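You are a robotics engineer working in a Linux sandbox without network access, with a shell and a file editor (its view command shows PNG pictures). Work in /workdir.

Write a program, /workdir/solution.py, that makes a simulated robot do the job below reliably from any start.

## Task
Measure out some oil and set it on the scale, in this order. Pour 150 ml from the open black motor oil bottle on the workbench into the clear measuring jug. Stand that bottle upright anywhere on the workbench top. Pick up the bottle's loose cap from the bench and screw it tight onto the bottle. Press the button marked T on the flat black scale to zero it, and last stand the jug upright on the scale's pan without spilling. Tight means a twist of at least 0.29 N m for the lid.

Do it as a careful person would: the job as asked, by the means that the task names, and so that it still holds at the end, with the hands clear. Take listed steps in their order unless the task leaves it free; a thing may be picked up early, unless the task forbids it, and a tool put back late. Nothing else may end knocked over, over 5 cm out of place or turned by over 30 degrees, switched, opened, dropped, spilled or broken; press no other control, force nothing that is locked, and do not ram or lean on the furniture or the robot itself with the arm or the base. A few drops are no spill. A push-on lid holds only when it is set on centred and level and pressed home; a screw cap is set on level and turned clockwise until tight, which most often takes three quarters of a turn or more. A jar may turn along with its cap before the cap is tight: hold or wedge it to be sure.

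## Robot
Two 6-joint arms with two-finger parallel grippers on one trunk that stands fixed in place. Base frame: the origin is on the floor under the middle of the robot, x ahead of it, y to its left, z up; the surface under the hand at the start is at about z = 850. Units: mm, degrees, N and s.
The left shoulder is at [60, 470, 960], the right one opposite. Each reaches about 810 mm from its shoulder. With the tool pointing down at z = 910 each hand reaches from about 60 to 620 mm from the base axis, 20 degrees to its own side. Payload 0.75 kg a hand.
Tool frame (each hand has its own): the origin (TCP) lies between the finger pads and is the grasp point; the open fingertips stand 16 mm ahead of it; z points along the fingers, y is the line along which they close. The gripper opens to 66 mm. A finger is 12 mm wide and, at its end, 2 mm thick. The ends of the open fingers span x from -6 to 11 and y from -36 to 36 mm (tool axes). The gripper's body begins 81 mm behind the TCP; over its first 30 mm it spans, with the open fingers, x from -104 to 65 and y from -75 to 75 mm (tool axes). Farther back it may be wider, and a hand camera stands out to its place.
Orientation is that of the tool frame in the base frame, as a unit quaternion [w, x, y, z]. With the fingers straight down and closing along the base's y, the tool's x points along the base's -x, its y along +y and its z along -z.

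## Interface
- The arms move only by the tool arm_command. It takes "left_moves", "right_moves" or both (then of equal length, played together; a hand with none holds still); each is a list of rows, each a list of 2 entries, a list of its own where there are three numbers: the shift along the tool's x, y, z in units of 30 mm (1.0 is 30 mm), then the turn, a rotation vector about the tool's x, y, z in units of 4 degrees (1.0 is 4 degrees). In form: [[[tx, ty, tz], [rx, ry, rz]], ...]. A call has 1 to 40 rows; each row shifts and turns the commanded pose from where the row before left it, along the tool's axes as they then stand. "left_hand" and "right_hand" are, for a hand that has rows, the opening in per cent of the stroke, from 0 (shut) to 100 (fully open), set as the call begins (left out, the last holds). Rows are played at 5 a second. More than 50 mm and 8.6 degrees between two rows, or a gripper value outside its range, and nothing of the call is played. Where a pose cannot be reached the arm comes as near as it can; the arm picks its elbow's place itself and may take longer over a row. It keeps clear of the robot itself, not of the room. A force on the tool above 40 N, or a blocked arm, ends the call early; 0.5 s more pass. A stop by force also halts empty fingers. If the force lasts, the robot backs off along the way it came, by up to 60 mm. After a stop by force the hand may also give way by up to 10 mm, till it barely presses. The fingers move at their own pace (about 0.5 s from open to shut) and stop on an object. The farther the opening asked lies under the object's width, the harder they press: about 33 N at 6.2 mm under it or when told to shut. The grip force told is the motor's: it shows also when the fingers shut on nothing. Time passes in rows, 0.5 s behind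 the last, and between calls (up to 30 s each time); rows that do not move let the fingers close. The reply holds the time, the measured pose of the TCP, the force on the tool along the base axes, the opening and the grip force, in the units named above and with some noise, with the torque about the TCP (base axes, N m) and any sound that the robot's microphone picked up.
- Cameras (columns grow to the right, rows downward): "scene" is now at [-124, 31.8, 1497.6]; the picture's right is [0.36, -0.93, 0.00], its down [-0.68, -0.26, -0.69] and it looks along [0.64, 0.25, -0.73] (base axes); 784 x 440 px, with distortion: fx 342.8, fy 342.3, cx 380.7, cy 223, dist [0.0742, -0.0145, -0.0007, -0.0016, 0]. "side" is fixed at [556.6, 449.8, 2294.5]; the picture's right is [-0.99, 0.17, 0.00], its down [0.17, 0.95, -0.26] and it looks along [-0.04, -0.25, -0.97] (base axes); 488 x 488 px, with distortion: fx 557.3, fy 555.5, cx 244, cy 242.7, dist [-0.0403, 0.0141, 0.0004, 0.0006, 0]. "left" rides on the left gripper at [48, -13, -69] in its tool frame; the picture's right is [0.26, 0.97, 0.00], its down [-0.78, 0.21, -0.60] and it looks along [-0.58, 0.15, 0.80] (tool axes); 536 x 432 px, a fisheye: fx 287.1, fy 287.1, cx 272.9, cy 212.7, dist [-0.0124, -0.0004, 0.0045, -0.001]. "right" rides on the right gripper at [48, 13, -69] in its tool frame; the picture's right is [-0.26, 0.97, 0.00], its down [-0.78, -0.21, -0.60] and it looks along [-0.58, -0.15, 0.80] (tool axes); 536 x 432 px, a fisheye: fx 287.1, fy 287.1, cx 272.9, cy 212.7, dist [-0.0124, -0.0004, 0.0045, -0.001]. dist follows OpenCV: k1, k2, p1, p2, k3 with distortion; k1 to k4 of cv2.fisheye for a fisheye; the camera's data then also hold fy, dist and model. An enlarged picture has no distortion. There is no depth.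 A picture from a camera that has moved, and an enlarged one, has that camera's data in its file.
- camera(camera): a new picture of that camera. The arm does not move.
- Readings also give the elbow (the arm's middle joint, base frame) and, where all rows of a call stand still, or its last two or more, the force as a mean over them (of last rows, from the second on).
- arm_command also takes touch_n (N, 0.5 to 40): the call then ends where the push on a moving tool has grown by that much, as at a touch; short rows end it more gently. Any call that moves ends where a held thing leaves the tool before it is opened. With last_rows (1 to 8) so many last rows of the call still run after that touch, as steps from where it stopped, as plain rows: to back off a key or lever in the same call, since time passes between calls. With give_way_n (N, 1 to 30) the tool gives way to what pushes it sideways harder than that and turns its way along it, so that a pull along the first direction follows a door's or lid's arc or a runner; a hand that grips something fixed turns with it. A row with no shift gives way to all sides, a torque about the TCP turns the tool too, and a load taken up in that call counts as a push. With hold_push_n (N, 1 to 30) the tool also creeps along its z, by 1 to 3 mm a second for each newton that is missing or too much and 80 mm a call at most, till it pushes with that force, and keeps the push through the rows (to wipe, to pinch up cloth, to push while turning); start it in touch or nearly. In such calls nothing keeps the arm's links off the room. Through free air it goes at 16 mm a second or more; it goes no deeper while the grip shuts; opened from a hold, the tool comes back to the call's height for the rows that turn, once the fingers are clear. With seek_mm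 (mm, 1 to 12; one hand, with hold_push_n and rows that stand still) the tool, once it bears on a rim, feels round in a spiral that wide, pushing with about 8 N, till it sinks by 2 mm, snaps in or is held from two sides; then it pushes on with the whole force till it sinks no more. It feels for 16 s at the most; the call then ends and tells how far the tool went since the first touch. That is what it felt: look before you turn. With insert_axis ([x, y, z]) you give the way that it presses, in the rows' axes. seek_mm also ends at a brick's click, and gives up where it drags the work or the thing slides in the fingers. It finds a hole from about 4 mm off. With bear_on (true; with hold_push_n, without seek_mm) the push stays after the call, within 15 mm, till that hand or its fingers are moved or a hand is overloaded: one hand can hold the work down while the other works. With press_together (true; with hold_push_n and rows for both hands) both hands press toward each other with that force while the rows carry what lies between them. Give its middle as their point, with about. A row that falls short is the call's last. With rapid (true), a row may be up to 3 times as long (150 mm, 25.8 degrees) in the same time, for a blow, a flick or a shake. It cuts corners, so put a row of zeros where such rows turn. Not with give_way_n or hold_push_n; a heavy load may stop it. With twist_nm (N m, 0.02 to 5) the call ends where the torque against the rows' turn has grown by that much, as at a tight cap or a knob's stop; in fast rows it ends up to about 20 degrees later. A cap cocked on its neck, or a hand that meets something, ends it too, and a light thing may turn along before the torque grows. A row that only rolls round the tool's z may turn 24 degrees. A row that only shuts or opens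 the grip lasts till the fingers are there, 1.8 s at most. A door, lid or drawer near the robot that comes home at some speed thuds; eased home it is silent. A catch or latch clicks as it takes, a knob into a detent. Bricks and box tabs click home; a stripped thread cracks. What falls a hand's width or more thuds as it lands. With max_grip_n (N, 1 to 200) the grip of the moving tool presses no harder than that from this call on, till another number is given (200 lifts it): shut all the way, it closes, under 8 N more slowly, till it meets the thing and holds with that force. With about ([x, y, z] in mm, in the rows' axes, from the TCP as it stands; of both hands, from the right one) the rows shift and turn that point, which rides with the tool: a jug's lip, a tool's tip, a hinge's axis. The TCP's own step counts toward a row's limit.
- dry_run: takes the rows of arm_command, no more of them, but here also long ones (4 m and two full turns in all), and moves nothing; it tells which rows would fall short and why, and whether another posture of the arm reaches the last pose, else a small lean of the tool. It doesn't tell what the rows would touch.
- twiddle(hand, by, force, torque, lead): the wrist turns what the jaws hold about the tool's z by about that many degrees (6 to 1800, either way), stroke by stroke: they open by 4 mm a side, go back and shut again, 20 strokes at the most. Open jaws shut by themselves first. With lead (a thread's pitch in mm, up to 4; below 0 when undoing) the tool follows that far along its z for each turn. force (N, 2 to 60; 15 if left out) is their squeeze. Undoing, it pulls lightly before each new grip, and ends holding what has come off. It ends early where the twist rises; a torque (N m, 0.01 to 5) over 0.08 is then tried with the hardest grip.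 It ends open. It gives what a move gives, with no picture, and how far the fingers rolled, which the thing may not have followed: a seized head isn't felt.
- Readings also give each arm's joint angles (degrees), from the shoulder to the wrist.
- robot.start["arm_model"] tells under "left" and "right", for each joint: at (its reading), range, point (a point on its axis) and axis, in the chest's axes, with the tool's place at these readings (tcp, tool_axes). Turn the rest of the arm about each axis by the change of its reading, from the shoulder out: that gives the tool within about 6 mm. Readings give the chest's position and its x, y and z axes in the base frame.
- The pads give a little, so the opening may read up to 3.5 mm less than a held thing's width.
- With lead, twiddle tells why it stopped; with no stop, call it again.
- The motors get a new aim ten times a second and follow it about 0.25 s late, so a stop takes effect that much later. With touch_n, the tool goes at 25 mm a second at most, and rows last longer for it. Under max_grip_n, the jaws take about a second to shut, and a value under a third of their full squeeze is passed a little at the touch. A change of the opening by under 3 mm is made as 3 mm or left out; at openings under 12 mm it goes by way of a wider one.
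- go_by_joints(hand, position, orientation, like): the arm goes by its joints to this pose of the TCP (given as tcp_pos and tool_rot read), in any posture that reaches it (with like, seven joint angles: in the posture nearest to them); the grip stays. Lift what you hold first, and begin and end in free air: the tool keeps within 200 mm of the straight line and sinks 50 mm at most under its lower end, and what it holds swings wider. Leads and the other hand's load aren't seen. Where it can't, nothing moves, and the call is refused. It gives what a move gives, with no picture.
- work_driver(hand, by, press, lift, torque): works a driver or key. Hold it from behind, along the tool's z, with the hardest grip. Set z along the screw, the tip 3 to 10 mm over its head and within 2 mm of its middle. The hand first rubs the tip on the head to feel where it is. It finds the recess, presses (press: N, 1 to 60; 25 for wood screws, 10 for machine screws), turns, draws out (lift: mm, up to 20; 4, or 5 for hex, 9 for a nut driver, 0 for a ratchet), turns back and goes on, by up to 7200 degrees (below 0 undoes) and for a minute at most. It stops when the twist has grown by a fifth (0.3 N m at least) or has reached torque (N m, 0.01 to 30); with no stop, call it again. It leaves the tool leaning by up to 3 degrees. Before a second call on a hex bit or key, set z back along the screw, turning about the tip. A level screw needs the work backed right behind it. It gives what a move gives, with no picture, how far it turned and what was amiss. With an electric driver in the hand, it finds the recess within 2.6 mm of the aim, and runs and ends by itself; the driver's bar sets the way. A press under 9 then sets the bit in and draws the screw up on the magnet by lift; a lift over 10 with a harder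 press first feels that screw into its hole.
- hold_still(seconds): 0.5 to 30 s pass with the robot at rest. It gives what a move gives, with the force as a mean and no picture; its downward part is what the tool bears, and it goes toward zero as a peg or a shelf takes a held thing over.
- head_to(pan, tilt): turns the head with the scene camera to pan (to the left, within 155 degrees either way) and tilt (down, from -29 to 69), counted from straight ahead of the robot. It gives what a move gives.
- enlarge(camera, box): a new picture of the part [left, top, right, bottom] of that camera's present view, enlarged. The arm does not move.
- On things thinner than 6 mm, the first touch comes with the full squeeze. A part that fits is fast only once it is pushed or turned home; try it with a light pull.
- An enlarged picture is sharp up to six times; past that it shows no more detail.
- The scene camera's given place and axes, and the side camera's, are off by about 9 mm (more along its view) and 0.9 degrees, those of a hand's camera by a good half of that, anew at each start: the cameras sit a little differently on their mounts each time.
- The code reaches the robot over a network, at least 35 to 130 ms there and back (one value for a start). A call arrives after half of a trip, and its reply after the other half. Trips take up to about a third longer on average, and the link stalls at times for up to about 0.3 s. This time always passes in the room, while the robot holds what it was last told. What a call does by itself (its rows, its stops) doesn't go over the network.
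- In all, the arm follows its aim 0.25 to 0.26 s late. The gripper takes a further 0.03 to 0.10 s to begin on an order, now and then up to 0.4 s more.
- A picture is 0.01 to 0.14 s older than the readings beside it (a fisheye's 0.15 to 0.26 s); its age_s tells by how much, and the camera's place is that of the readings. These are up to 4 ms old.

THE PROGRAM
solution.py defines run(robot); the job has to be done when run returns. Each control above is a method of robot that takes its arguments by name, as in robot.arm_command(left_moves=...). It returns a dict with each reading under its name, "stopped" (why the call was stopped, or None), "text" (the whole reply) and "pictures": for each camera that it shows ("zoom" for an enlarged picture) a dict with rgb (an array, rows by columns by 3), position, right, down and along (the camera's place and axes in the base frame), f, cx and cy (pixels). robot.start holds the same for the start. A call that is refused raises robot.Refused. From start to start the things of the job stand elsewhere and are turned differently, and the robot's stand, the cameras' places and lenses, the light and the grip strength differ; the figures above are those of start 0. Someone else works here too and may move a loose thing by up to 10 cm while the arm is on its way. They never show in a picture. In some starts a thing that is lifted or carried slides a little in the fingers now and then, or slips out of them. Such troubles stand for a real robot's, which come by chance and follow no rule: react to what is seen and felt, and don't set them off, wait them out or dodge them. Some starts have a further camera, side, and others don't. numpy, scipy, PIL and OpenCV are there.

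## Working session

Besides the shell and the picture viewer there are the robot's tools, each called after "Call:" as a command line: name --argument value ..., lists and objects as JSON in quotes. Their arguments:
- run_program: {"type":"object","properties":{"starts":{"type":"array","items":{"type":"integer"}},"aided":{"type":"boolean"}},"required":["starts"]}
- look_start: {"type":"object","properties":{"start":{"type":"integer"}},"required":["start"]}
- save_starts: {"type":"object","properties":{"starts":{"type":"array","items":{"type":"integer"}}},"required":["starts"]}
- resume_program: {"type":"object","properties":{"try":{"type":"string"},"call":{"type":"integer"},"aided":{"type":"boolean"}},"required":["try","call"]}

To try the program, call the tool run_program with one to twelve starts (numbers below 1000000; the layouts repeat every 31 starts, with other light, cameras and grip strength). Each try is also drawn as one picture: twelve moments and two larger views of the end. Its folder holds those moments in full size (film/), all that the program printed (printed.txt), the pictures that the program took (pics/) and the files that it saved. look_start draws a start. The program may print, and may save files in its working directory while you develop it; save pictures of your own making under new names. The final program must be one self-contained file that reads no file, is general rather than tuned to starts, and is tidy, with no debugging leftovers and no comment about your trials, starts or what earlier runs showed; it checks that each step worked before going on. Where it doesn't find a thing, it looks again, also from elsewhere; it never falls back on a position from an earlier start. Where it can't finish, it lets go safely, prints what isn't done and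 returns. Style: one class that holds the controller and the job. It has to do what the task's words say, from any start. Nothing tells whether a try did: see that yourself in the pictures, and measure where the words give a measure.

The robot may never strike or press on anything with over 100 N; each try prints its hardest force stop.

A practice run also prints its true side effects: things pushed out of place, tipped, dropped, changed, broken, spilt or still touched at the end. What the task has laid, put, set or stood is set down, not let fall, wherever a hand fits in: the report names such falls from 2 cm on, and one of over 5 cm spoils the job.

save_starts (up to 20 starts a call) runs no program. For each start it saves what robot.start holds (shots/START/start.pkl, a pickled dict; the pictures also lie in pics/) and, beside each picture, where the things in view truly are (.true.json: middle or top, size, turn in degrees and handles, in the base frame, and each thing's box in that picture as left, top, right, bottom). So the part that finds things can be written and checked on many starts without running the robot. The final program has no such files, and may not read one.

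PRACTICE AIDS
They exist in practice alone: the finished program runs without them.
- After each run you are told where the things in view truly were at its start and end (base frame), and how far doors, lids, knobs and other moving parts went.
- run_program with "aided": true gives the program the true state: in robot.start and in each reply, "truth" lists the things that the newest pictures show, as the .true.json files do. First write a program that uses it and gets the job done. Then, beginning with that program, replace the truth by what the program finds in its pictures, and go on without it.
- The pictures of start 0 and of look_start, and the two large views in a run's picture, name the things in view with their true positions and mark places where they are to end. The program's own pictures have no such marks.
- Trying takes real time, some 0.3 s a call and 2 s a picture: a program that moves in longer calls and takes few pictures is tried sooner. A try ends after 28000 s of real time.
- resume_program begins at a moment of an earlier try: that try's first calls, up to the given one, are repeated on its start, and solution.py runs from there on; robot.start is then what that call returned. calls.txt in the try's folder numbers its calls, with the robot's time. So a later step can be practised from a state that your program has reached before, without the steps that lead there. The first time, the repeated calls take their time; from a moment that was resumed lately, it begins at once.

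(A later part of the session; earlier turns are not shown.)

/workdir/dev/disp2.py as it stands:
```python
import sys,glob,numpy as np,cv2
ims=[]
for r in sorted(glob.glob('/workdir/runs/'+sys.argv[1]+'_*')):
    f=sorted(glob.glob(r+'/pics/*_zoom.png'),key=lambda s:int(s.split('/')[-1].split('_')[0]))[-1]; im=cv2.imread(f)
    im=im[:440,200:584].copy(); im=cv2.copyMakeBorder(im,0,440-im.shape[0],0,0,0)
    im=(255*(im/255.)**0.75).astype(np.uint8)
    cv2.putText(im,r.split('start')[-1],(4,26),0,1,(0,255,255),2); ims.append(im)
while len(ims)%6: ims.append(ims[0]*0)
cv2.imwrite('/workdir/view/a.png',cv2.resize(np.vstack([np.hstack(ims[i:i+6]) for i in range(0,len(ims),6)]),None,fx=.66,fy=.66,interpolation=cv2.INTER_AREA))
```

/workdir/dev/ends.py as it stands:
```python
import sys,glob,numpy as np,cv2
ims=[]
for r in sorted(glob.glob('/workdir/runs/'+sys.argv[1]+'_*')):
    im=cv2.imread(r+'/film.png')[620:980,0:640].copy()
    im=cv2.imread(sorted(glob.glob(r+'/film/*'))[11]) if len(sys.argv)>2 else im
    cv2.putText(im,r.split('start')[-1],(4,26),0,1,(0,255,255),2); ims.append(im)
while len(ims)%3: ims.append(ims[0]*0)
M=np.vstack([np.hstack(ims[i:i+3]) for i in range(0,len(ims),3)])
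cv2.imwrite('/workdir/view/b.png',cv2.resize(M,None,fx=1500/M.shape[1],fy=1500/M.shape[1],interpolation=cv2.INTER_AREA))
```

View /workdir/view/a.png

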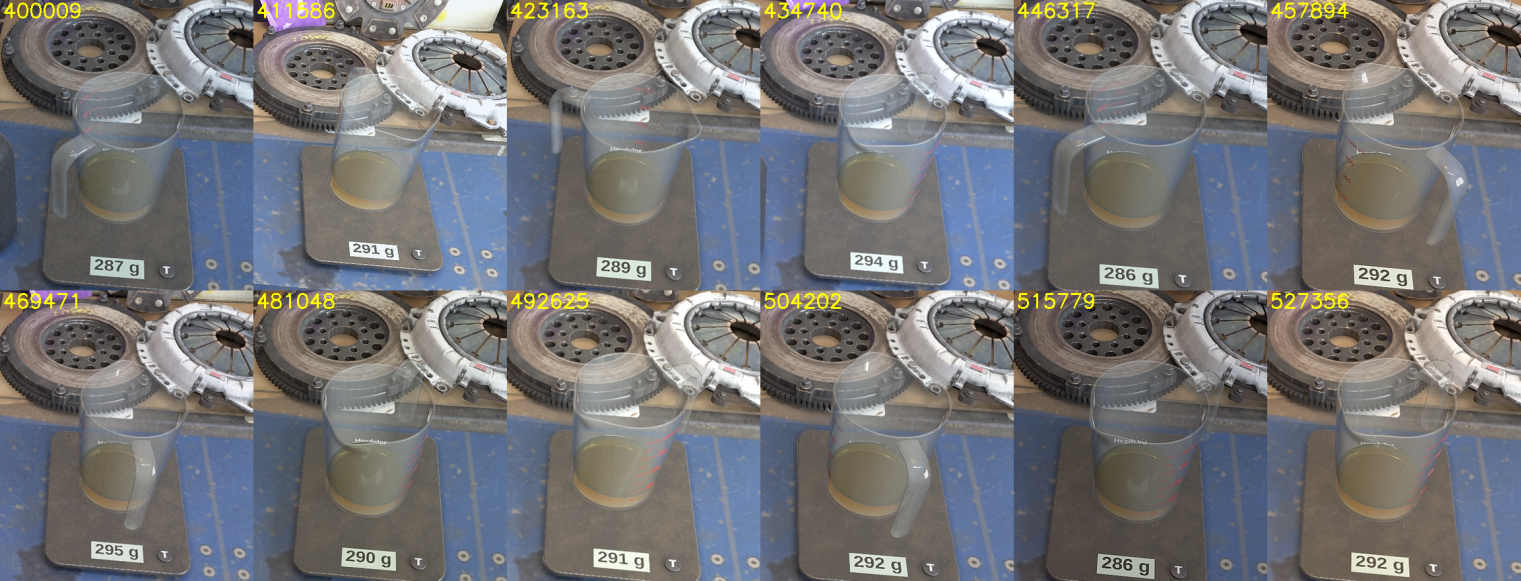

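View /workdir/view/b.png

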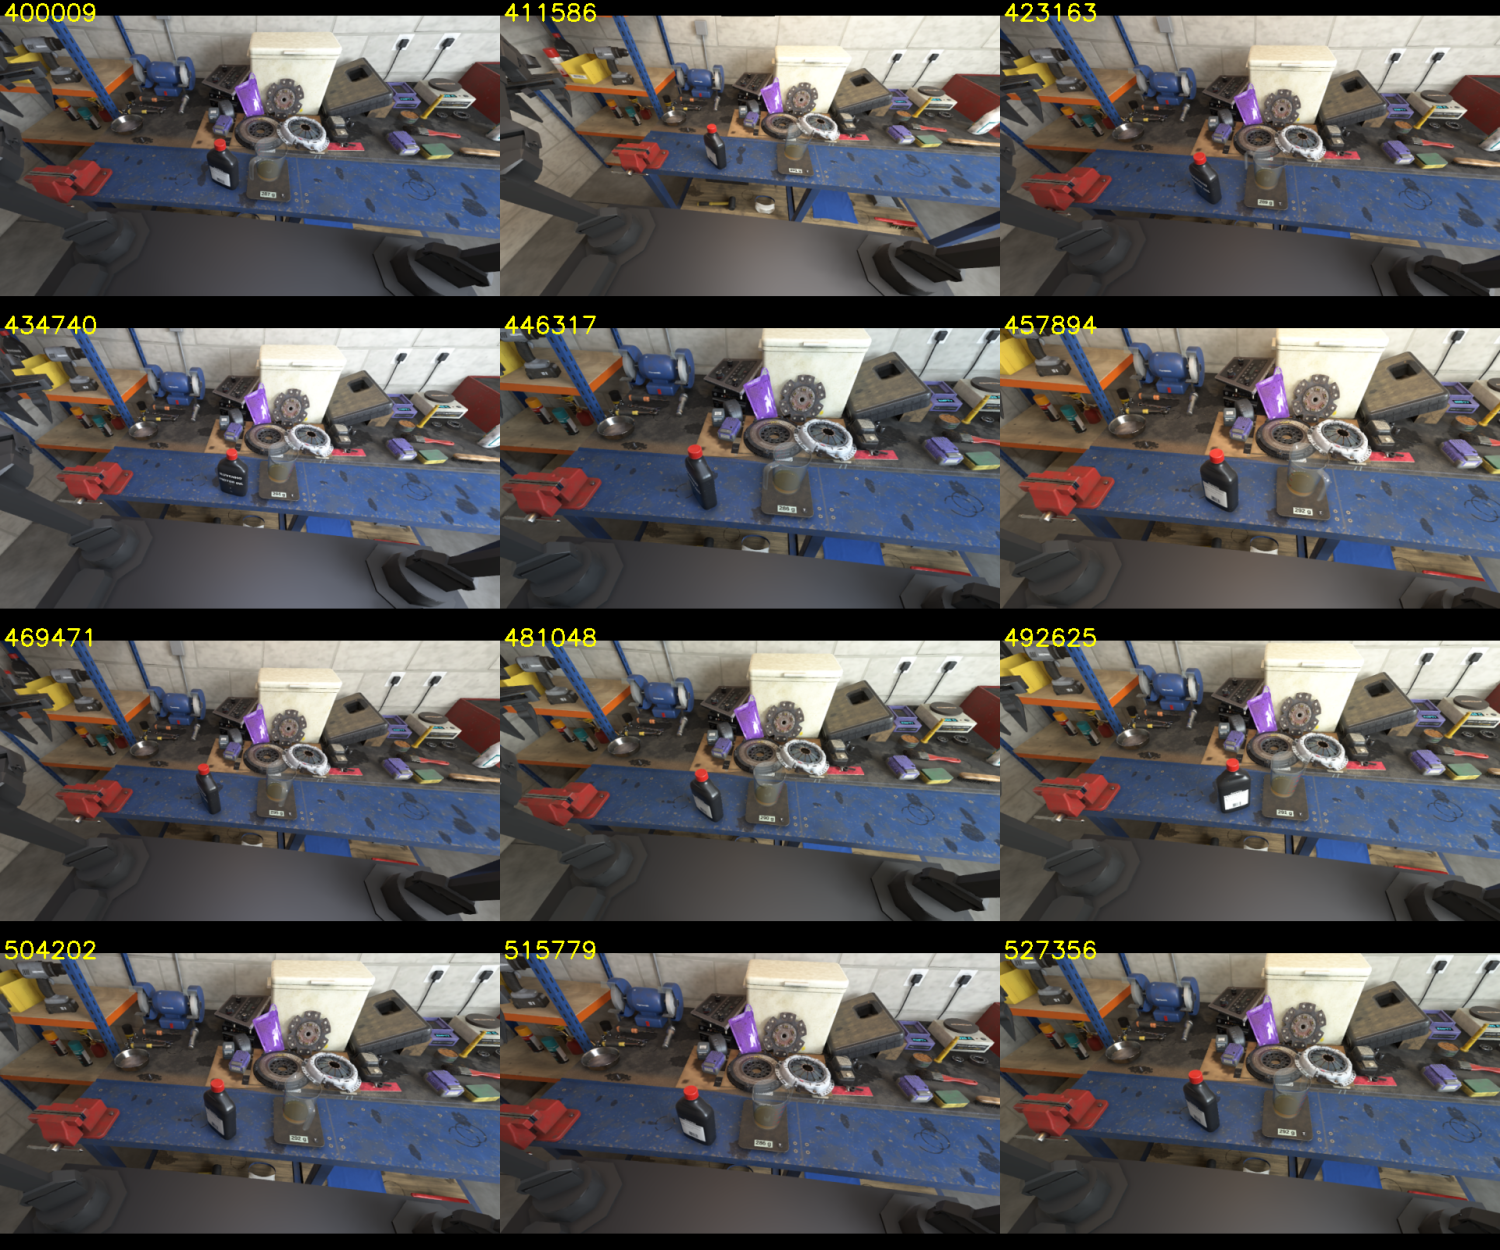

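Call:
run_program --starts '[600005,603107,606208,609310,612411,615513,618614,621716,624817,627919,631022,634124]'

```text
start 600005: the program ran to its end; ended at 600 s after 426 calls; force stops 0; side effects: none; picture: runs/053_start600005/film.png
truly, at the start (base frame, mm): motor oil bottle middle [473.0, 503.0, 961.0], turned -159.0 degrees; measuring jug middle [404.0, 122.0, 922.0], turned 29.0 degrees; parts scale tare button middle [314.0, -145.0, 869.0], slid to -0.0 (shut 0.0, open 2.0); parts scale pan top [418.0, -90.0, 868.0], turned -90.0 degrees; lid middle [350.0, 270.0, 861.0], turned -90.0 degrees; vice jaw middle [270.0, 660.0, 920.0], slid to 0.0 (shut 0.0, open 80.0); plastic tag middle [581.0, -319.0, 851.0], turned -90.0 degrees; terminal clamp bolt middle [631.0, -438.0, 861.0], turned to -0.0 degrees (shut 0.0, open 720.0); battery terminal clamp middle [632.0, -458.0, 859.0], turned -98.0 degrees; red box flap middle [627.0, -440.0, 851.0], turned -90.0 degrees
truly, at the end (base frame, mm): motor oil bottle middle [348.0, 169.0, 961.0], turned -128.0 degrees; measuring jug middle [438.0, -84.0, 940.0], turned 18.0 degrees; workbench top top [780.0, -220.0, 850.0], turned -90.0 degrees; parts scale tare button middle [314.0, -145.0, 869.0], slid to -0.0 (shut 0.0, open 2.0); parts scale pan top [418.0, -90.0, 868.0], turned -90.0 degrees; vice jaw middle [270.0, 660.0, 920.0], slid to 0.0 (shut 0.0, open 80.0); vice screw bar middle [195.0, 660.0, 896.0], turned to 0.0 degrees (shut 0.0, open 200.0)
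truly, parts that move: parts scale tare button slides from 0 (shut) to 2 (open) mm: -0 at the start, -0 to 2 on the way, -0 at the end; vice jaw slides from 0 (shut) to 80 (open) mm: 0 at the start, 0 to 0 on the way, 0 at the end; terminal clamp bolt turns from 0 (shut) to 720 (open) degrees: -0 at the start, -0 to -0 on the way, -0 at the end; vice screw bar turns from 0 (shut) to 200 (open) degrees: 0 at the start, 0 to 0 on the way, 0 at the end; black card end turns from 0 (shut) to 150 (open) degrees: 0 at the start, 0 to 0 on the way, 0 at the end; purple battery pack release button slides from 0 (shut) to 3 (open) mm: -0 at the start, -0 to -0 on the way, -0 at the end; black card end turns from 0 (shut) to 150 (open) degrees: 0 at the start, 0 to 0 on the way, 0 at the end; black card end turns from 0 (shut) to 150 (open) degrees: 0 at the start, 0 to 0 on the way, 0 at the end
Poured about 151 ml.
The job is done.

start 603107: the program ran to its end; ended at 531 s after 382 calls; force stops 0; side effects: none; picture: runs/053_start603107/film.png
truly, at the start (base frame, mm): motor oil bottle middle [444.0, 449.0, 961.0], turned -121.0 degrees; measuring jug middle [386.0, 110.0, 922.0], turned 81.0 degrees; parts scale tare button middle [314.0, -145.0, 869.0], slid to -0.0 (shut 0.0, open 2.0); parts scale pan top [418.0, -90.0, 868.0], turned -90.0 degrees; lid middle [350.0, 270.0, 861.0], turned -90.0 degrees; plastic tag middle [581.0, -319.0, 851.0], turned -90.0 degrees; terminal clamp bolt middle [631.0, -438.0, 861.0], turned to -0.0 degrees (shut 0.0, open 720.0); battery terminal clamp middle [632.0, -458.0, 859.0], turned -98.0 degrees; red box flap middle [627.0, -440.0, 851.0], turned -90.0 degrees
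truly, at the end (base frame, mm): motor oil bottle middle [346.0, 233.0, 961.0], turned -141.0 degrees; measuring jug middle [424.0, -72.0, 940.0], turned 77.0 degrees; workbench top top [780.0, -220.0, 850.0], turned -90.0 degrees; parts scale tare button middle [314.0, -145.0, 869.0], slid to -0.0 (shut 0.0, open 2.0); parts scale pan top [418.0, -90.0, 868.0], turned -90.0 degrees; vice jaw middle [270.0, 660.0, 920.0], slid to 0.0 (shut 0.0, open 80.0); vice screw bar middle [195.0, 660.0, 896.0], turned to 0.0 degrees (shut 0.0, open 200.0); lid middle [346.0, 233.0, 1066.0], turned -124.0 degrees; spare purple pack release button middle [603.0, -702.0, 892.0], slid to -0.0 (shut 0.0, open 3.0)
truly, parts that move: parts scale tare button slides from 0 (shut) to 2 (open) mm: -0 at the start, -0 to 2 on the way, -0 at the end; terminal clamp bolt turns from 0 (shut) to 720 (open) degrees: -0 at the start, -0 to -0 on the way, -0 at the end; vice jaw slides from 0 (shut) to 80 (open) mm: 0 at the start, 0 to 0 on the way, 0 at the end; vice screw bar turns from 0 (shut) to 200 (open) degrees: 0 at the start, 0 to 0 on the way, 0 at the end; purple battery pack release button slides from 0 (shut) to 3 (open) mm: -0 at the start, -0 to -0 on the way, -0 at the end; black card end turns from 0 (shut) to 150 (open) degrees: 0 at the start, 0 to 0 on the way, 0 at the end; black card end turns from 0 (shut) to 150 (open) degrees: 0 at the start, 0 to 0 on the way, 0 at the end; black card end turns from 0 (shut) to 150 (open) degrees: 0 at the start, 0 to 0 on the way, 0 at the end
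Poured about 147 ml.
The job is done.

start 606208: the program ran to its end; ended at 629 s after 451 calls; force stops 0; side effects: none; picture: runs/053_start606208/film.png
truly, at the start (base frame, mm): motor oil bottle middle [447.0, 528.0, 961.0], turned -9.0 degrees; measuring jug middle [385.0, 191.0, 922.0], turned -153.0 degrees; parts scale tare button middle [264.0, -95.0, 869.0], slid to -0.0 (shut 0.0, open 2.0); parts scale pan top [368.0, -40.0, 868.0], turned -90.0 degrees; lid middle [300.0, 320.0, 861.0], turned -90.0 degrees; spare purple pack release button middle [553.0, -652.0, 892.0], slid to -0.0 (shut 0.0, open 3.0); battery terminal clamp middle [582.0, -408.0, 859.0], turned -98.0 degrees; terminal clamp bolt middle [581.0, -388.0, 861.0], turned to -0.0 degrees (shut 0.0, open 720.0); red box flap middle [577.0, -390.0, 851.0], turned -90.0 degrees; round cream release button middle [624.0, -386.0, 900.0], slid to -0.0 (shut 0.0, open 4.0); plastic tag middle [531.0, -269.0, 851.0], turned -90.0 degrees
truly, at the end (base frame, mm): motor oil bottle middle [292.0, 189.0, 961.0], turned 43.0 degrees; measuring jug middle [368.0, -30.0, 940.0], turned 139.0 degrees; workbench top top [730.0, -170.0, 850.0], turned -90.0 degrees; parts scale tare button middle [264.0, -95.0, 869.0], slid to -0.0 (shut 0.0, open 2.0); parts scale pan top [368.0, -40.0, 868.0], turned -90.0 degrees; vice jaw middle [220.0, 710.0, 920.0], slid to 0.0 (shut 0.0, open 80.0); vice screw bar middle [145.0, 710.0, 896.0], turned to 0.0 degrees (shut 0.0, open 200.0); spare purple pack release button middle [553.0, -652.0, 892.0], slid to -0.0 (shut 0.0, open 3.0); spare cover bolt middle [530.0, 590.0, 863.0], turned -90.0 degrees
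truly, parts that move: parts scale tare button slides from 0 (shut) to 2 (open) mm: -0 at the start, -0 to 2 on the way, -0 at the end; spare purple pack release button slides from 0 (shut) to 3 (open) mm: -0 at the start, -0 to -0 on the way, -0 at the end; terminal clamp bolt turns from 0 (shut) to 720 (open) degrees: -0 at the start, -0 to -0 on the way, -0 at the end; round cream release button slides from 0 (shut) to 4 (open) mm: -0 at the start, -0 to -0 on the way, -0 at the end; vice jaw slides from 0 (shut) to 80 (open) mm: 0 at the start, 0 to 0 on the way, 0 at the end; vice screw bar turns from 0 (shut) to 200 (open) degrees: 0 at the start, 0 to 0 on the way, 0 at the end; purple battery pack release button slides from 0 (shut) to 3 (open) mm: -0 at the start, -0 to -0 on the way, -0 at the end; black card end turns from 0 (shut) to 150 (open) degrees: 0 at the start, 0 to 0 on the way, 0 at the end
Poured about 150 ml.
Mishap: the bottle slipped from the hand.
The job is done.

start 609310: the program ran to its end; ended at 580 s after 412 calls; force stops 0; side effects: none; picture: runs/053_start609310/film.png
truly, at the start (base frame, mm): motor oil bottle middle [497.0, 470.0, 961.0], turned 161.0 degrees; measuring jug middle [466.0, 172.0, 922.0], turned -1.0 degrees; parts scale tare button middle [314.0, -145.0, 869.0], slid to -0.0 (shut 0.0, open 2.0); parts scale pan top [418.0, -90.0, 868.0], turned -90.0 degrees; lid middle [350.0, 270.0, 861.0], turned -90.0 degrees; plastic tag middle [581.0, -319.0, 851.0], turned -90.0 degrees; terminal clamp bolt middle [631.0, -438.0, 861.0], turned to -0.0 degrees (shut 0.0, open 720.0); battery terminal clamp middle [632.0, -458.0, 859.0], turned -98.0 degrees; red box flap middle [627.0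, -440.0, 851.0], turned -90.0 degrees
truly, at the end (base frame, mm): motor oil bottle middle [319.0, 116.0, 961.0], turned 95.0 degrees; measuring jug middle [432.0, -97.0, 940.0], turned -19.0 degrees; workbench top top [780.0, -220.0, 850.0], turned -90.0 degrees; parts scale tare button middle [314.0, -145.0, 869.0], slid to -0.0 (shut 0.0, open 2.0); parts scale pan top [418.0, -90.0, 868.0], turned -90.0 degrees; vice jaw middle [270.0, 660.0, 920.0], slid to 0.0 (shut 0.0, open 80.0); vice screw bar middle [195.0, 660.0, 896.0], turned to 0.0 degrees (shut 0.0, open 200.0)
truly, parts that move: parts scale tare button slides from 0 (shut) to 2 (open) mm: -0 at the start, -0 to 2 on the way, -0 at the end; terminal clamp bolt turns from 0 (shut) to 720 (open) degrees: -0 at the start, -0 to -0 on the way, -0 at the end; vice jaw slides from 0 (shut) to 80 (open) mm: 0 at the start, 0 to 0 on the way, 0 at the end; vice screw bar turns from 0 (shut) to 200 (open) degrees: 0 at the start, 0 to 0 on the way, 0 at the end; black card end turns from 0 (shut) to 150 (open) degrees: 0 at the start, 0 to 0 on the way, 0 at the end; purple battery pack release button slides from 0 (shut) to 3 (open) mm: -0 at the start, -0 to -0 on the way, -0 at the end; black card end turns from 0 (shut) to 150 (open) degrees: 0 at the start, 0 to 0 on the way, 0 at the end; black card end turns from 0 (shut) to 150 (open) degrees: 0 at the start, 0 to 0 on the way, 0 at the end
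Poured about 149 ml.
The job is done.

start 612411: the program ran to its end; ended at 754 s after 548 calls; force stops 0; side effects: none; picture: runs/053_start612411/film.png
truly, at the start (base frame, mm): motor oil bottle middle [448.0, 374.0, 961.0], turned 164.0 degrees; measuring jug middle [392.0, 139.0, 922.0], turned -3.0 degrees; parts scale tare button middle [314.0, -145.0, 869.0], slid to -0.0 (shut 0.0, open 2.0); parts scale pan top [418.0, -90.0, 868.0], turned -90.0 degrees; lid middle [350.0, 270.0, 861.0], turned -90.0 degrees; plastic tag middle [581.0, -319.0, 851.0], turned -90.0 degrees; terminal clamp bolt middle [631.0, -438.0, 861.0], turned to -0.0 degrees (shut 0.0, open 720.0); battery terminal clamp middle [632.0, -458.0, 859.0], turned -98.0 degrees; red box flap middle [627.0, -440.0, 851.0], turned -90.0 degrees
truly, at the end (base frame, mm): motor oil bottle middle [343.0, 162.0, 961.0], turned -127.0 degrees; measuring jug middle [433.0, -84.0, 940.0], turned 10.0 degrees; workbench top top [780.0, -220.0, 850.0], turned -90.0 degrees; parts scale tare button middle [314.0, -145.0, 869.0], slid to -0.0 (shut 0.0, open 2.0); parts scale pan top [418.0, -90.0, 868.0], turned -90.0 degrees; vice jaw middle [270.0, 660.0, 920.0], slid to 0.0 (shut 0.0, open 80.0); vice screw bar middle [195.0, 660.0, 896.0], turned to 0.0 degrees (shut 0.0, open 200.0); spare purple pack release button middle [603.0, -702.0, 892.0], slid to -0.0 (shut 0.0, open 3.0)
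truly, parts that move: parts scale tare button slides from 0 (shut) to 2 (open) mm: -0 at the start, -0 to 2 on the way, -0 at the end; terminal clamp bolt turns from 0 (shut) to 720 (open) degrees: -0 at the start, -0 to -0 on the way, -0 at the end; vice jaw slides from 0 (shut) to 80 (open) mm: 0 at the start, 0 to 0 on the way, 0 at the end; vice screw bar turns from 0 (shut) to 200 (open) degrees: 0 at the start, 0 to 0 on the way, 0 at the end; black card end turns from 0 (shut) to 150 (open) degrees: 0 at the start, 0 to 0 on the way, 0 at the end; purple battery pack release button slides from 0 (shut) to 3 (open) mm: -0 at the start, -0 to -0 on the way, -0 at the end; black card end turns from 0 (shut) to 150 (open) degrees: 0 at the start, 0 to 0 on the way, 0 at the end; black card end turns from 0 (shut) to 150 (open) degrees: 0 at the start, 0 to 0 on the way, 0 at the end
Mishap: the bottle has slid in the fingers.
Poured about 147 ml.
Mishap: the jug slipped from the hand.
The job is done.

start 615513: the program ran to its end; ended at 551 s after 392 calls; force stops 0; side effects: none; picture: runs/053_start615513/film.png
truly, at the start (base frame, mm): motor oil bottle middle [434.0, 376.0, 961.0], turned -31.0 degrees; measuring jug middle [416.0, 63.0, 922.0], turned 126.0 degrees; parts scale tare button middle [314.0, -195.0, 869.0], slid to -0.0 (shut 0.0, open 2.0); parts scale pan top [418.0, -140.0, 868.0], turned -90.0 degrees; lid middle [350.0, 220.0, 861.0], turned -90.0 degrees; plastic tag middle [581.0, -369.0, 851.0], turned -90.0 degrees; terminal clamp bolt middle [631.0, -488.0, 861.0], turned to -0.0 degrees (shut 0.0, open 720.0); battery terminal clamp middle [632.0, -508.0, 859.0], turned -98.0 degrees; red box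 flap middle [627.0, -490.0, 851.0], turned -90.0 degrees
truly, at the end (base frame, mm): motor oil bottle middle [344.0, 234.0, 961.0], turned 56.0 degrees; measuring jug middle [416.0, -124.0, 940.0], turned 115.0 degrees; workbench top top [780.0, -270.0, 850.0], turned -90.0 degrees; parts scale tare button middle [314.0, -195.0, 869.0], slid to -0.0 (shut 0.0, open 2.0); parts scale pan top [418.0, -140.0, 868.0], turned -90.0 degrees; vice jaw middle [270.0, 610.0, 920.0], slid to 0.0 (shut 0.0, open 80.0); vice screw bar middle [195.0, 610.0, 896.0], turned to 0.0 degrees (shut 0.0, open 200.0); lid middle [344.0, 234.0, 1066.0], turned -116.0 degrees
truly, parts that move: parts scale tare button slides from 0 (shut) to 2 (open) mm: -0 at the start, -0 to 2 on the way, -0 at the end; terminal clamp bolt turns from 0 (shut) to 720 (open) degrees: -0 at the start, -0 to -0 on the way, -0 at the end; vice jaw slides from 0 (shut) to 80 (open) mm: 0 at the start, 0 to 0 on the way, 0 at the end; vice screw bar turns from 0 (shut) to 200 (open) degrees: 0 at the start, 0 to 0 on the way, 0 at the end; purple battery pack release button slides from 0 (shut) to 3 (open) mm: -0 at the start, -0 to -0 on the way, -0 at the end; black card end turns from 0 (shut) to 150 (open) degrees: 0 at the start, 0 to 0 on the way, 0 at the end; black card end turns from 0 (shut) to 150 (open) degrees: 0 at the start, 0 to 0 on the way, 0 at the end; black card end turns from 0 (shut) to 150 (open) degrees: 0 at the start, 0 to 0 on the way, 0 at the end
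Poured about 148 ml.
The job is done.

start 618614: the program ran to its end; ended at 602 s after 410 calls; force stops 0; side effects: none; picture: runs/053_start618614/film.png
truly, at the start (base frame, mm): motor oil bottle middle [462.0, 385.0, 961.0], turned 115.0 degrees; measuring jug middle [374.0, 104.0, 922.0], turned -169.0 degrees; parts scale tare button middle [314.0, -145.0, 869.0], slid to -0.0 (shut 0.0, open 2.0); parts scale pan top [418.0, -90.0, 868.0], turned -90.0 degrees; lid middle [350.0, 270.0, 861.0], turned -90.0 degrees; plastic tag middle [581.0, -319.0, 851.0], turned -90.0 degrees; terminal clamp bolt middle [631.0, -438.0, 861.0], turned to -0.0 degrees (shut 0.0, open 720.0); battery terminal clamp middle [632.0, -458.0, 859.0], turned -98.0 degrees; red box flap middle [627.0, -440.0, 851.0], turned -90.0 degrees
truly, at the end (base frame, mm): motor oil bottle middle [364.0, 230.0, 961.0], turned -127.0 degrees; measuring jug middle [419.0, -76.0, 940.0], turned 174.0 degrees; workbench top top [780.0, -220.0, 850.0], turned -90.0 degrees; parts scale tare button middle [314.0, -145.0, 869.0], slid to -0.0 (shut 0.0, open 2.0); parts scale pan top [418.0, -90.0, 868.0], turned -90.0 degrees; vice jaw middle [270.0, 660.0, 920.0], slid to 0.0 (shut 0.0, open 80.0); vice screw bar middle [195.0, 660.0, 896.0], turned to 0.0 degrees (shut 0.0, open 200.0); lid middle [364.0, 230.0, 1066.0], turned -85.0 degrees
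truly, parts that move: parts scale tare button slides from 0 (shut) to 2 (open) mm: -0 at the start, -0 to 2 on the way, -0 at the end; terminal clamp bolt turns from 0 (shut) to 720 (open) degrees: -0 at the start, -0 to -0 on the way, -0 at the end; vice jaw slides from 0 (shut) to 80 (open) mm: 0 at the start, 0 to 0 on the way, 0 at the end; vice screw bar turns from 0 (shut) to 200 (open) degrees: 0 at the start, 0 to 0 on the way, 0 at the end; black card end turns from 0 (shut) to 150 (open) degrees: 0 at the start, 0 to 0 on the way, 0 at the end; purple battery pack release button slides from 0 (shut) to 3 (open) mm: -0 at the start, -0 to -0 on the way, -0 at the end; black card end turns from 0 (shut) to 150 (open) degrees: 0 at the start, 0 to 0 on the way, 0 at the end; black card end turns from 0 (shut) to 150 (open) degrees: 0 at the start, 0 to 0 on the way, 0 at the end
Poured about 149 ml.
The job is done.

start 621716: the program ran to its end; ended at 652 s after 467 calls; force stops 0; side effects: none; picture: runs/053_start621716/film.png
truly, at the start (base frame, mm): motor oil bottle middle [400.0, 443.0, 961.0], turned 82.0 degrees; measuring jug middle [346.0, 121.0, 922.0], turned -12.0 degrees; parts scale tare button middle [314.0, -145.0, 869.0], slid to -0.0 (shut 0.0, open 2.0); parts scale pan top [418.0, -90.0, 868.0], turned -90.0 degrees; lid middle [350.0, 270.0, 861.0], turned -90.0 degrees; plastic tag middle [581.0, -319.0, 851.0], turned -90.0 degrees; terminal clamp bolt middle [631.0, -438.0, 861.0], turned to -0.0 degrees (shut 0.0, open 720.0); battery terminal clamp middle [632.0, -458.0, 859.0], turned -98.0 degrees; vice jaw middle [270.0, 660.0, 920.0], slid to 0.0 (shut 0.0, open 80.0); red box flap middle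 [627.0, -440.0, 851.0], turned -90.0 degrees
truly, at the end (base frame, mm): motor oil bottle middle [344.0, 170.0, 961.0], turned -129.0 degrees; measuring jug middle [430.0, -78.0, 940.0], turned 29.0 degrees; workbench top top [780.0, -220.0, 850.0], turned -90.0 degrees; parts scale tare button middle [314.0, -145.0, 869.0], slid to -0.0 (shut 0.0, open 2.0); parts scale pan top [418.0, -90.0, 868.0], turned -90.0 degrees; vice jaw middle [270.0, 660.0, 920.0], slid to 0.0 (shut 0.0, open 80.0); vice screw bar middle [195.0, 660.0, 896.0], turned to 0.0 degrees (shut 0.0, open 200.0)
truly, parts that move: parts scale tare button slides from 0 (shut) to 2 (open) mm: -0 at the start, -0 to 2 on the way, -0 at the end; terminal clamp bolt turns from 0 (shut) to 720 (open) degrees: -0 at the start, -0 to -0 on the way, -0 at the end; vice jaw slides from 0 (shut) to 80 (open) mm: 0 at the start, 0 to 0 on the way, 0 at the end; vice screw bar turns from 0 (shut) to 200 (open) degrees: 0 at the start, 0 to 0 on the way, 0 at the end; purple battery pack release button slides from 0 (shut) to 3 (open) mm: -0 at the start, -0 to -0 on the way, -0 at the end; black card end turns from 0 (shut) to 150 (open) degrees: 0 at the start, 0 to 0 on the way, 0 at the end; black card end turns from 0 (shut) to 150 (open) degrees: 0 at the start, 0 to 0 on the way, 0 at the end; black card end turns from 0 (shut) to 150 (open) degrees: 0 at the start, 0 to 0 on the way, 0 at the end
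Poured about 150 ml.
Mishap: the bottle is no longer where it was.
The job is done.

start 624817: the program ran to its end; ended at 655 s after 456 calls; force stops 0; side effects: none; picture: runs/053_start624817/film.png
truly, at the start (base frame, mm): motor oil bottle middle [385.0, 417.0, 961.0], turned 69.0 degrees; measuring jug middle [373.0, 125.0, 922.0], turned -143.0 degrees; workbench top top [780.0, -220.0, 850.0], turned -90.0 degrees; parts scale tare button middle [314.0, -145.0, 869.0], slid to -0.0 (shut 0.0, open 2.0); parts scale pan top [418.0, -90.0, 868.0], turned -90.0 degrees; lid middle [350.0, 270.0, 861.0], turned -90.0 degrees; plastic tag middle [581.0, -319.0, 851.0], turned -90.0 degrees; terminal clamp bolt middle [631.0, -438.0, 861.0], turned to -0.0 degrees (shut 0.0, open 720.0); battery terminal clamp middle [632.0, -458.0, 859.0], turned -98.0 degrees; red box flap middle [627.0, -440.0, 851.0], turned -90.0 degrees
truly, at the end (base frame, mm): motor oil bottle middle [347.0, 168.0, 961.0], turned -126.0 degrees; measuring jug middle [408.0, -94.0, 940.0], turned -151.0 degrees; workbench top top [780.0, -220.0, 850.0], turned -90.0 degrees; parts scale tare button middle [314.0, -145.0, 869.0], slid to -0.0 (shut 0.0, open 2.0); parts scale pan top [418.0, -90.0, 868.0], turned -90.0 degrees; vice jaw middle [270.0, 660.0, 920.0], slid to 0.0 (shut 0.0, open 80.0); vice screw bar middle [195.0, 660.0, 896.0], turned to 0.0 degrees (shut 0.0, open 200.0)
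truly, parts that move: parts scale tare button slides from 0 (shut) to 2 (open) mm: -0 at the start, -0 to 2 on the way, -0 at the end; terminal clamp bolt turns from 0 (shut) to 720 (open) degrees: -0 at the start, -0 to -0 on the way, -0 at the end; vice jaw slides from 0 (shut) to 80 (open) mm: 0 at the start, 0 to 0 on the way, 0 at the end; vice screw bar turns from 0 (shut) to 200 (open) degrees: 0 at the start, 0 to 0 on the way, 0 at the end; black card end turns from 0 (shut) to 150 (open) degrees: 0 at the start, 0 to 0 on the way, 0 at the end; purple battery pack release button slides from 0 (shut) to 3 (open) mm: -0 at the start, -0 to -0 on the way, -0 at the end; black card end turns from 0 (shut) to 150 (open) degrees: 0 at the start, 0 to 0 on the way, 0 at the end; black card end turns from 0 (shut) to 150 (open) degrees: 0 at the start, 0 to 0 on the way, 0 at the end
Poured about 150 ml.
Mishap: the bottle slipped from the hand.
The job is done.

start 627919: the program ran to its end; ended at 776 s after 579 calls; force stops 0; side effects: none; picture: runs/053_start627919/film.png
truly, at the start (base frame, mm): motor oil bottle middle [454.0, 325.0, 961.0], turned -142.0 degrees; measuring jug middle [393.0, 124.0, 922.0], turned -114.0 degrees; parts scale tare button middle [314.0, -145.0, 869.0], slid to -0.0 (shut 0.0, open 2.0); parts scale pan top [418.0, -90.0, 868.0], turned -90.0 degrees; lid middle [350.0, 270.0, 861.0], turned -90.0 degrees; plastic tag middle [581.0, -319.0, 851.0], turned -90.0 degrees; terminal clamp bolt middle [631.0, -438.0, 861.0], turned to -0.0 degrees (shut 0.0, open 720.0); battery terminal clamp middle [632.0, -458.0, 859.0], turned -98.0 degrees; red box flap middle [627.0, -440.0, 851.0], turned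 -90.0 degrees
truly, at the end (base frame, mm): motor oil bottle middle [336.0, 131.0, 961.0], turned -116.0 degrees; measuring jug middle [414.0, -100.0, 940.0], turned -123.0 degrees; workbench top top [780.0, -220.0, 850.0], turned -90.0 degrees; parts scale tare button middle [314.0, -145.0, 869.0], slid to -0.0 (shut 0.0, open 2.0); parts scale pan top [418.0, -90.0, 868.0], turned -90.0 degrees; vice jaw middle [270.0, 660.0, 920.0], slid to 0.0 (shut 0.0, open 80.0); vice screw bar middle [195.0, 660.0, 896.0], turned to 0.0 degrees (shut 0.0, open 200.0)
truly, parts that move: parts scale tare button slides from 0 (shut) to 2 (open) mm: -0 at the start, -0 to 2 on the way, -0 at the end; terminal clamp bolt turns from 0 (shut) to 720 (open) degrees: -0 at the start, -0 to -0 on the way, -0 at the end; vice jaw slides from 0 (shut) to 80 (open) mm: 0 at the start, 0 to 0 on the way, 0 at the end; vice screw bar turns from 0 (shut) to 200 (open) degrees: 0 at the start, 0 to 0 on the way, 0 at the end; black card end turns from 0 (shut) to 150 (open) degrees: 0 at the start, 0 to 0 on the way, 0 at the end; purple battery pack release button slides from 0 (shut) to 3 (open) mm: -0 at the start, -0 to -0 on the way, -0 at the end; black card end turns from 0 (shut) to 150 (open) degrees: 0 at the start, 0 to 0 on the way, 0 at the end; black card end turns from 0 (shut) to 150 (open) degrees: 0 at the start, 0 to 0 on the way, 0 at the end
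Mishap: the bottle slipped from the hand.
Poured about 151 ml.
Mishap: the bottle is no longer where it was.
Mishap: the bottle is no longer where it was.
Mishap: the jug is no longer where it was.
The job is done.

start 631022: the program ran to its end; ended at 537 s after 389 calls; force stops 0; side effects: none; picture: runs/053_start631022/film.png
truly, at the start (base frame, mm): motor oil bottle middle [391.0, 330.0, 961.0], turned 139.0 degrees; measuring jug middle [380.0, -24.0, 922.0], turned 165.0 degrees; parts scale tare button middle [364.0, -295.0, 869.0], slid to -0.0 (shut 0.0, open 2.0); parts scale pan top [468.0, -240.0, 868.0], turned -90.0 degrees; lid middle [400.0, 120.0, 861.0], turned -90.0 degrees; parts scale middle [450.0, -240.0, 859.0], turned -90.0 degrees
truly, at the end (base frame, mm): motor oil bottle middle [407.0, 172.0, 961.0], turned -146.0 degrees; measuring jug middle [459.0, -231.0, 940.0], turned 142.0 degrees; workbench top top [830.0, -370.0, 850.0], turned -90.0 degrees; parts scale tare button middle [364.0, -295.0, 869.0], slid to -0.0 (shut 0.0, open 2.0); parts scale pan top [468.0, -240.0, 868.0], turned -90.0 degrees; vice jaw middle [320.0, 510.0, 920.0], slid to 0.0 (shut 0.0, open 80.0); vice screw bar middle [245.0, 510.0, 896.0], turned to 0.0 degrees (shut 0.0, open 200.0)
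truly, parts that move: parts scale tare button slides from 0 (shut) to 2 (open) mm: -0 at the start, -0 to 2 on the way, -0 at the end; vice jaw slides from 0 (shut) to 80 (open) mm: 0 at the start, 0 to 0 on the way, 0 at the end; vice screw bar turns from 0 (shut) to 200 (open) degrees: 0 at the start, 0 to 0 on the way, 0 at the end; black card end turns from 0 (shut) to 150 (open) degrees: 0 at the start, 0 to 0 on the way, 0 at the end; purple battery pack release button slides from 0 (shut) to 3 (open) mm: -0 at the start, -0 to -0 on the way, -0 at the end; terminal clamp bolt turns from 0 (shut) to 720 (open) degrees: -0 at the start, -0 to -0 on the way, -0 at the end; round cream release button slides from 0 (shut) to 4 (open) mm: -0 at the start, -0 to -0 on the way, -0 at the end; black card end turns from 0 (shut) to 150 (open) degrees: 0 at the start, 0 to 0 on the way, 0 at the end
Poured about 148 ml.
The job is done.

start 634124: the program ran to its end; ended at 568 s after 420 calls; force stops 0; side effects: none; picture: runs/053_start634124/film.png
truly, at the start (base frame, mm): motor oil bottle middle [445.0, 293.0, 961.0], turned -165.0 degrees; measuring jug middle [440.0, -67.0, 922.0], turned 177.0 degrees; parts scale tare button middle [414.0, -345.0, 869.0], slid to -0.0 (shut 0.0, open 2.0); parts scale pan top [518.0, -290.0, 868.0], turned -90.0 degrees; vice jaw middle [370.0, 460.0, 920.0], slid to 0.0 (shut 0.0, open 80.0); vice screw bar middle [295.0, 460.0, 896.0], turned to 0.0 degrees (shut 0.0, open 200.0); parts scale middle [500.0, -290.0, 859.0], turned -90.0 degrees
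truly, at the end (base frame, mm): motor oil bottle middle [448.0, 197.0, 961.0], turned -133.0 degrees; measuring jug middle [503.0, -279.0, 940.0], turned 152.0 degrees; parts scale tare button middle [414.0, -345.0, 869.0], slid to -0.0 (shut 0.0, open 2.0); parts scale pan top [518.0, -290.0, 868.0], turned -90.0 degrees; vice jaw middle [370.0, 460.0, 920.0], slid to 0.0 (shut 0.0, open 80.0); vice screw bar middle [295.0, 460.0, 896.0], turned to 0.0 degrees (shut 0.0, open 200.0)
truly, parts that move: parts scale tare button slides from 0 (shut) to 2 (open) mm: -0 at the start, -0 to 2 on the way, -0 at the end; vice jaw slides from 0 (shut) to 80 (open) mm: 0 at the start, 0 to 0 on the way, 0 at the end; vice screw bar turns from 0 (shut) to 200 (open) degrees: 0 at the start, 0 to 0 on the way, 0 at the end; black card end turns from 0 (shut) to 150 (open) degrees: 0 at the start, 0 to 0 on the way, 0 at the end; purple battery pack release button slides from 0 (shut) to 3 (open) mm: -0 at the start, -0 to -0 on the way, -0 at the end; terminal clamp bolt turns from 0 (shut) to 720 (open) degrees: -0 at the start, -0 to -0 on the way, -0 at the end; round cream release button slides from 0 (shut) to 4 (open) mm: -0 at the start, -0 to -0 on the way, -0 at the end; black card end turns from 0 (shut) to 150 (open) degrees: 0 at the start, 0 to 0 on the way, 0 at the end
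Poured about 147 ml.
The job is done.
```

```bash
cd /workdir && python3 dev/disp2.py 053; python3 dev/ends.py 053 x; cmp solution.py final_052.py && cmp solution.py runs/053_start634124/solution.py && echo "tested file is in place"; grep -c "^class " solution.py; grep -n "open(\|pickle\|truth\|np.load\|imread\|imwrite\|sleep" solution.py; grep -n "^import\|^from" solution.py; grep -n "print(" solution.py; grep -n "#" solution.py | grep -v -- "# ---"; awk 'length>100' solution.py | wc -l; python3 -m pyflakes solution.py 2>&1 | head -5; grep -n -i "trial\|debug\|start [0-9]\|earlier run" solution.py; grep -n "twist_nm\|TIGHT_NM\|TWIST" solution.py
```

```text
tested file is in place
1
7:import contextlib
8:import functools
9:import itertools
11:import cv2
12:import numpy as np
13:from scipy.optimize import least_squares
14:from scipy.spatial.transform import Rotation
1848:            print(f"Poured about {self.oil_ml:.0f} ml.")
2087:                print(f"Mishap: {mishap}.")
2092:                    print(f"Mishap: {mishap}.")
2103:                print("Not done: " + ", ".join(words for _, words in steps[number:]) + ".")
2105:        print("The job is done.")
18:GIVE = np.array([0.35, 0.39, 0.28, 0.9, 0.75, 0.0])  # degrees that a joint yields to a N m
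22:OIL_ML, TRAILING_ML = 150.0, 12.0  # the measure, and what still runs in after tipping back
23:TWIST_NM = 0.46  # as read from the motors, with room for their friction and noise
679:GRIPS = {"cap": (62, (33, 43)), "bottle": (66, (28, 43)), "jug": (38, (0.3, 12))}  # open, shut
680:FOUND = {"cap": 1.0, "bottle": 1.0, "jug": 0.85, "scale": 1.0}  # the clear jug shows less
0
python3.13: No module named pyflakes
23:TWIST_NM = 0.46  # as read from the motors, with room for their friction and noise
1946:            self.roll("left", 180, 5.0, twist_nm=0.2)
1988:            self.roll("left", self.wrist_room() - 3, 5.0, twist_nm=0.15)
1993:                if twists[-1] > TWIST_NM or (len(twists) > 7 and min(twists[-5:]) > TWIST_NM - 0.1):
```

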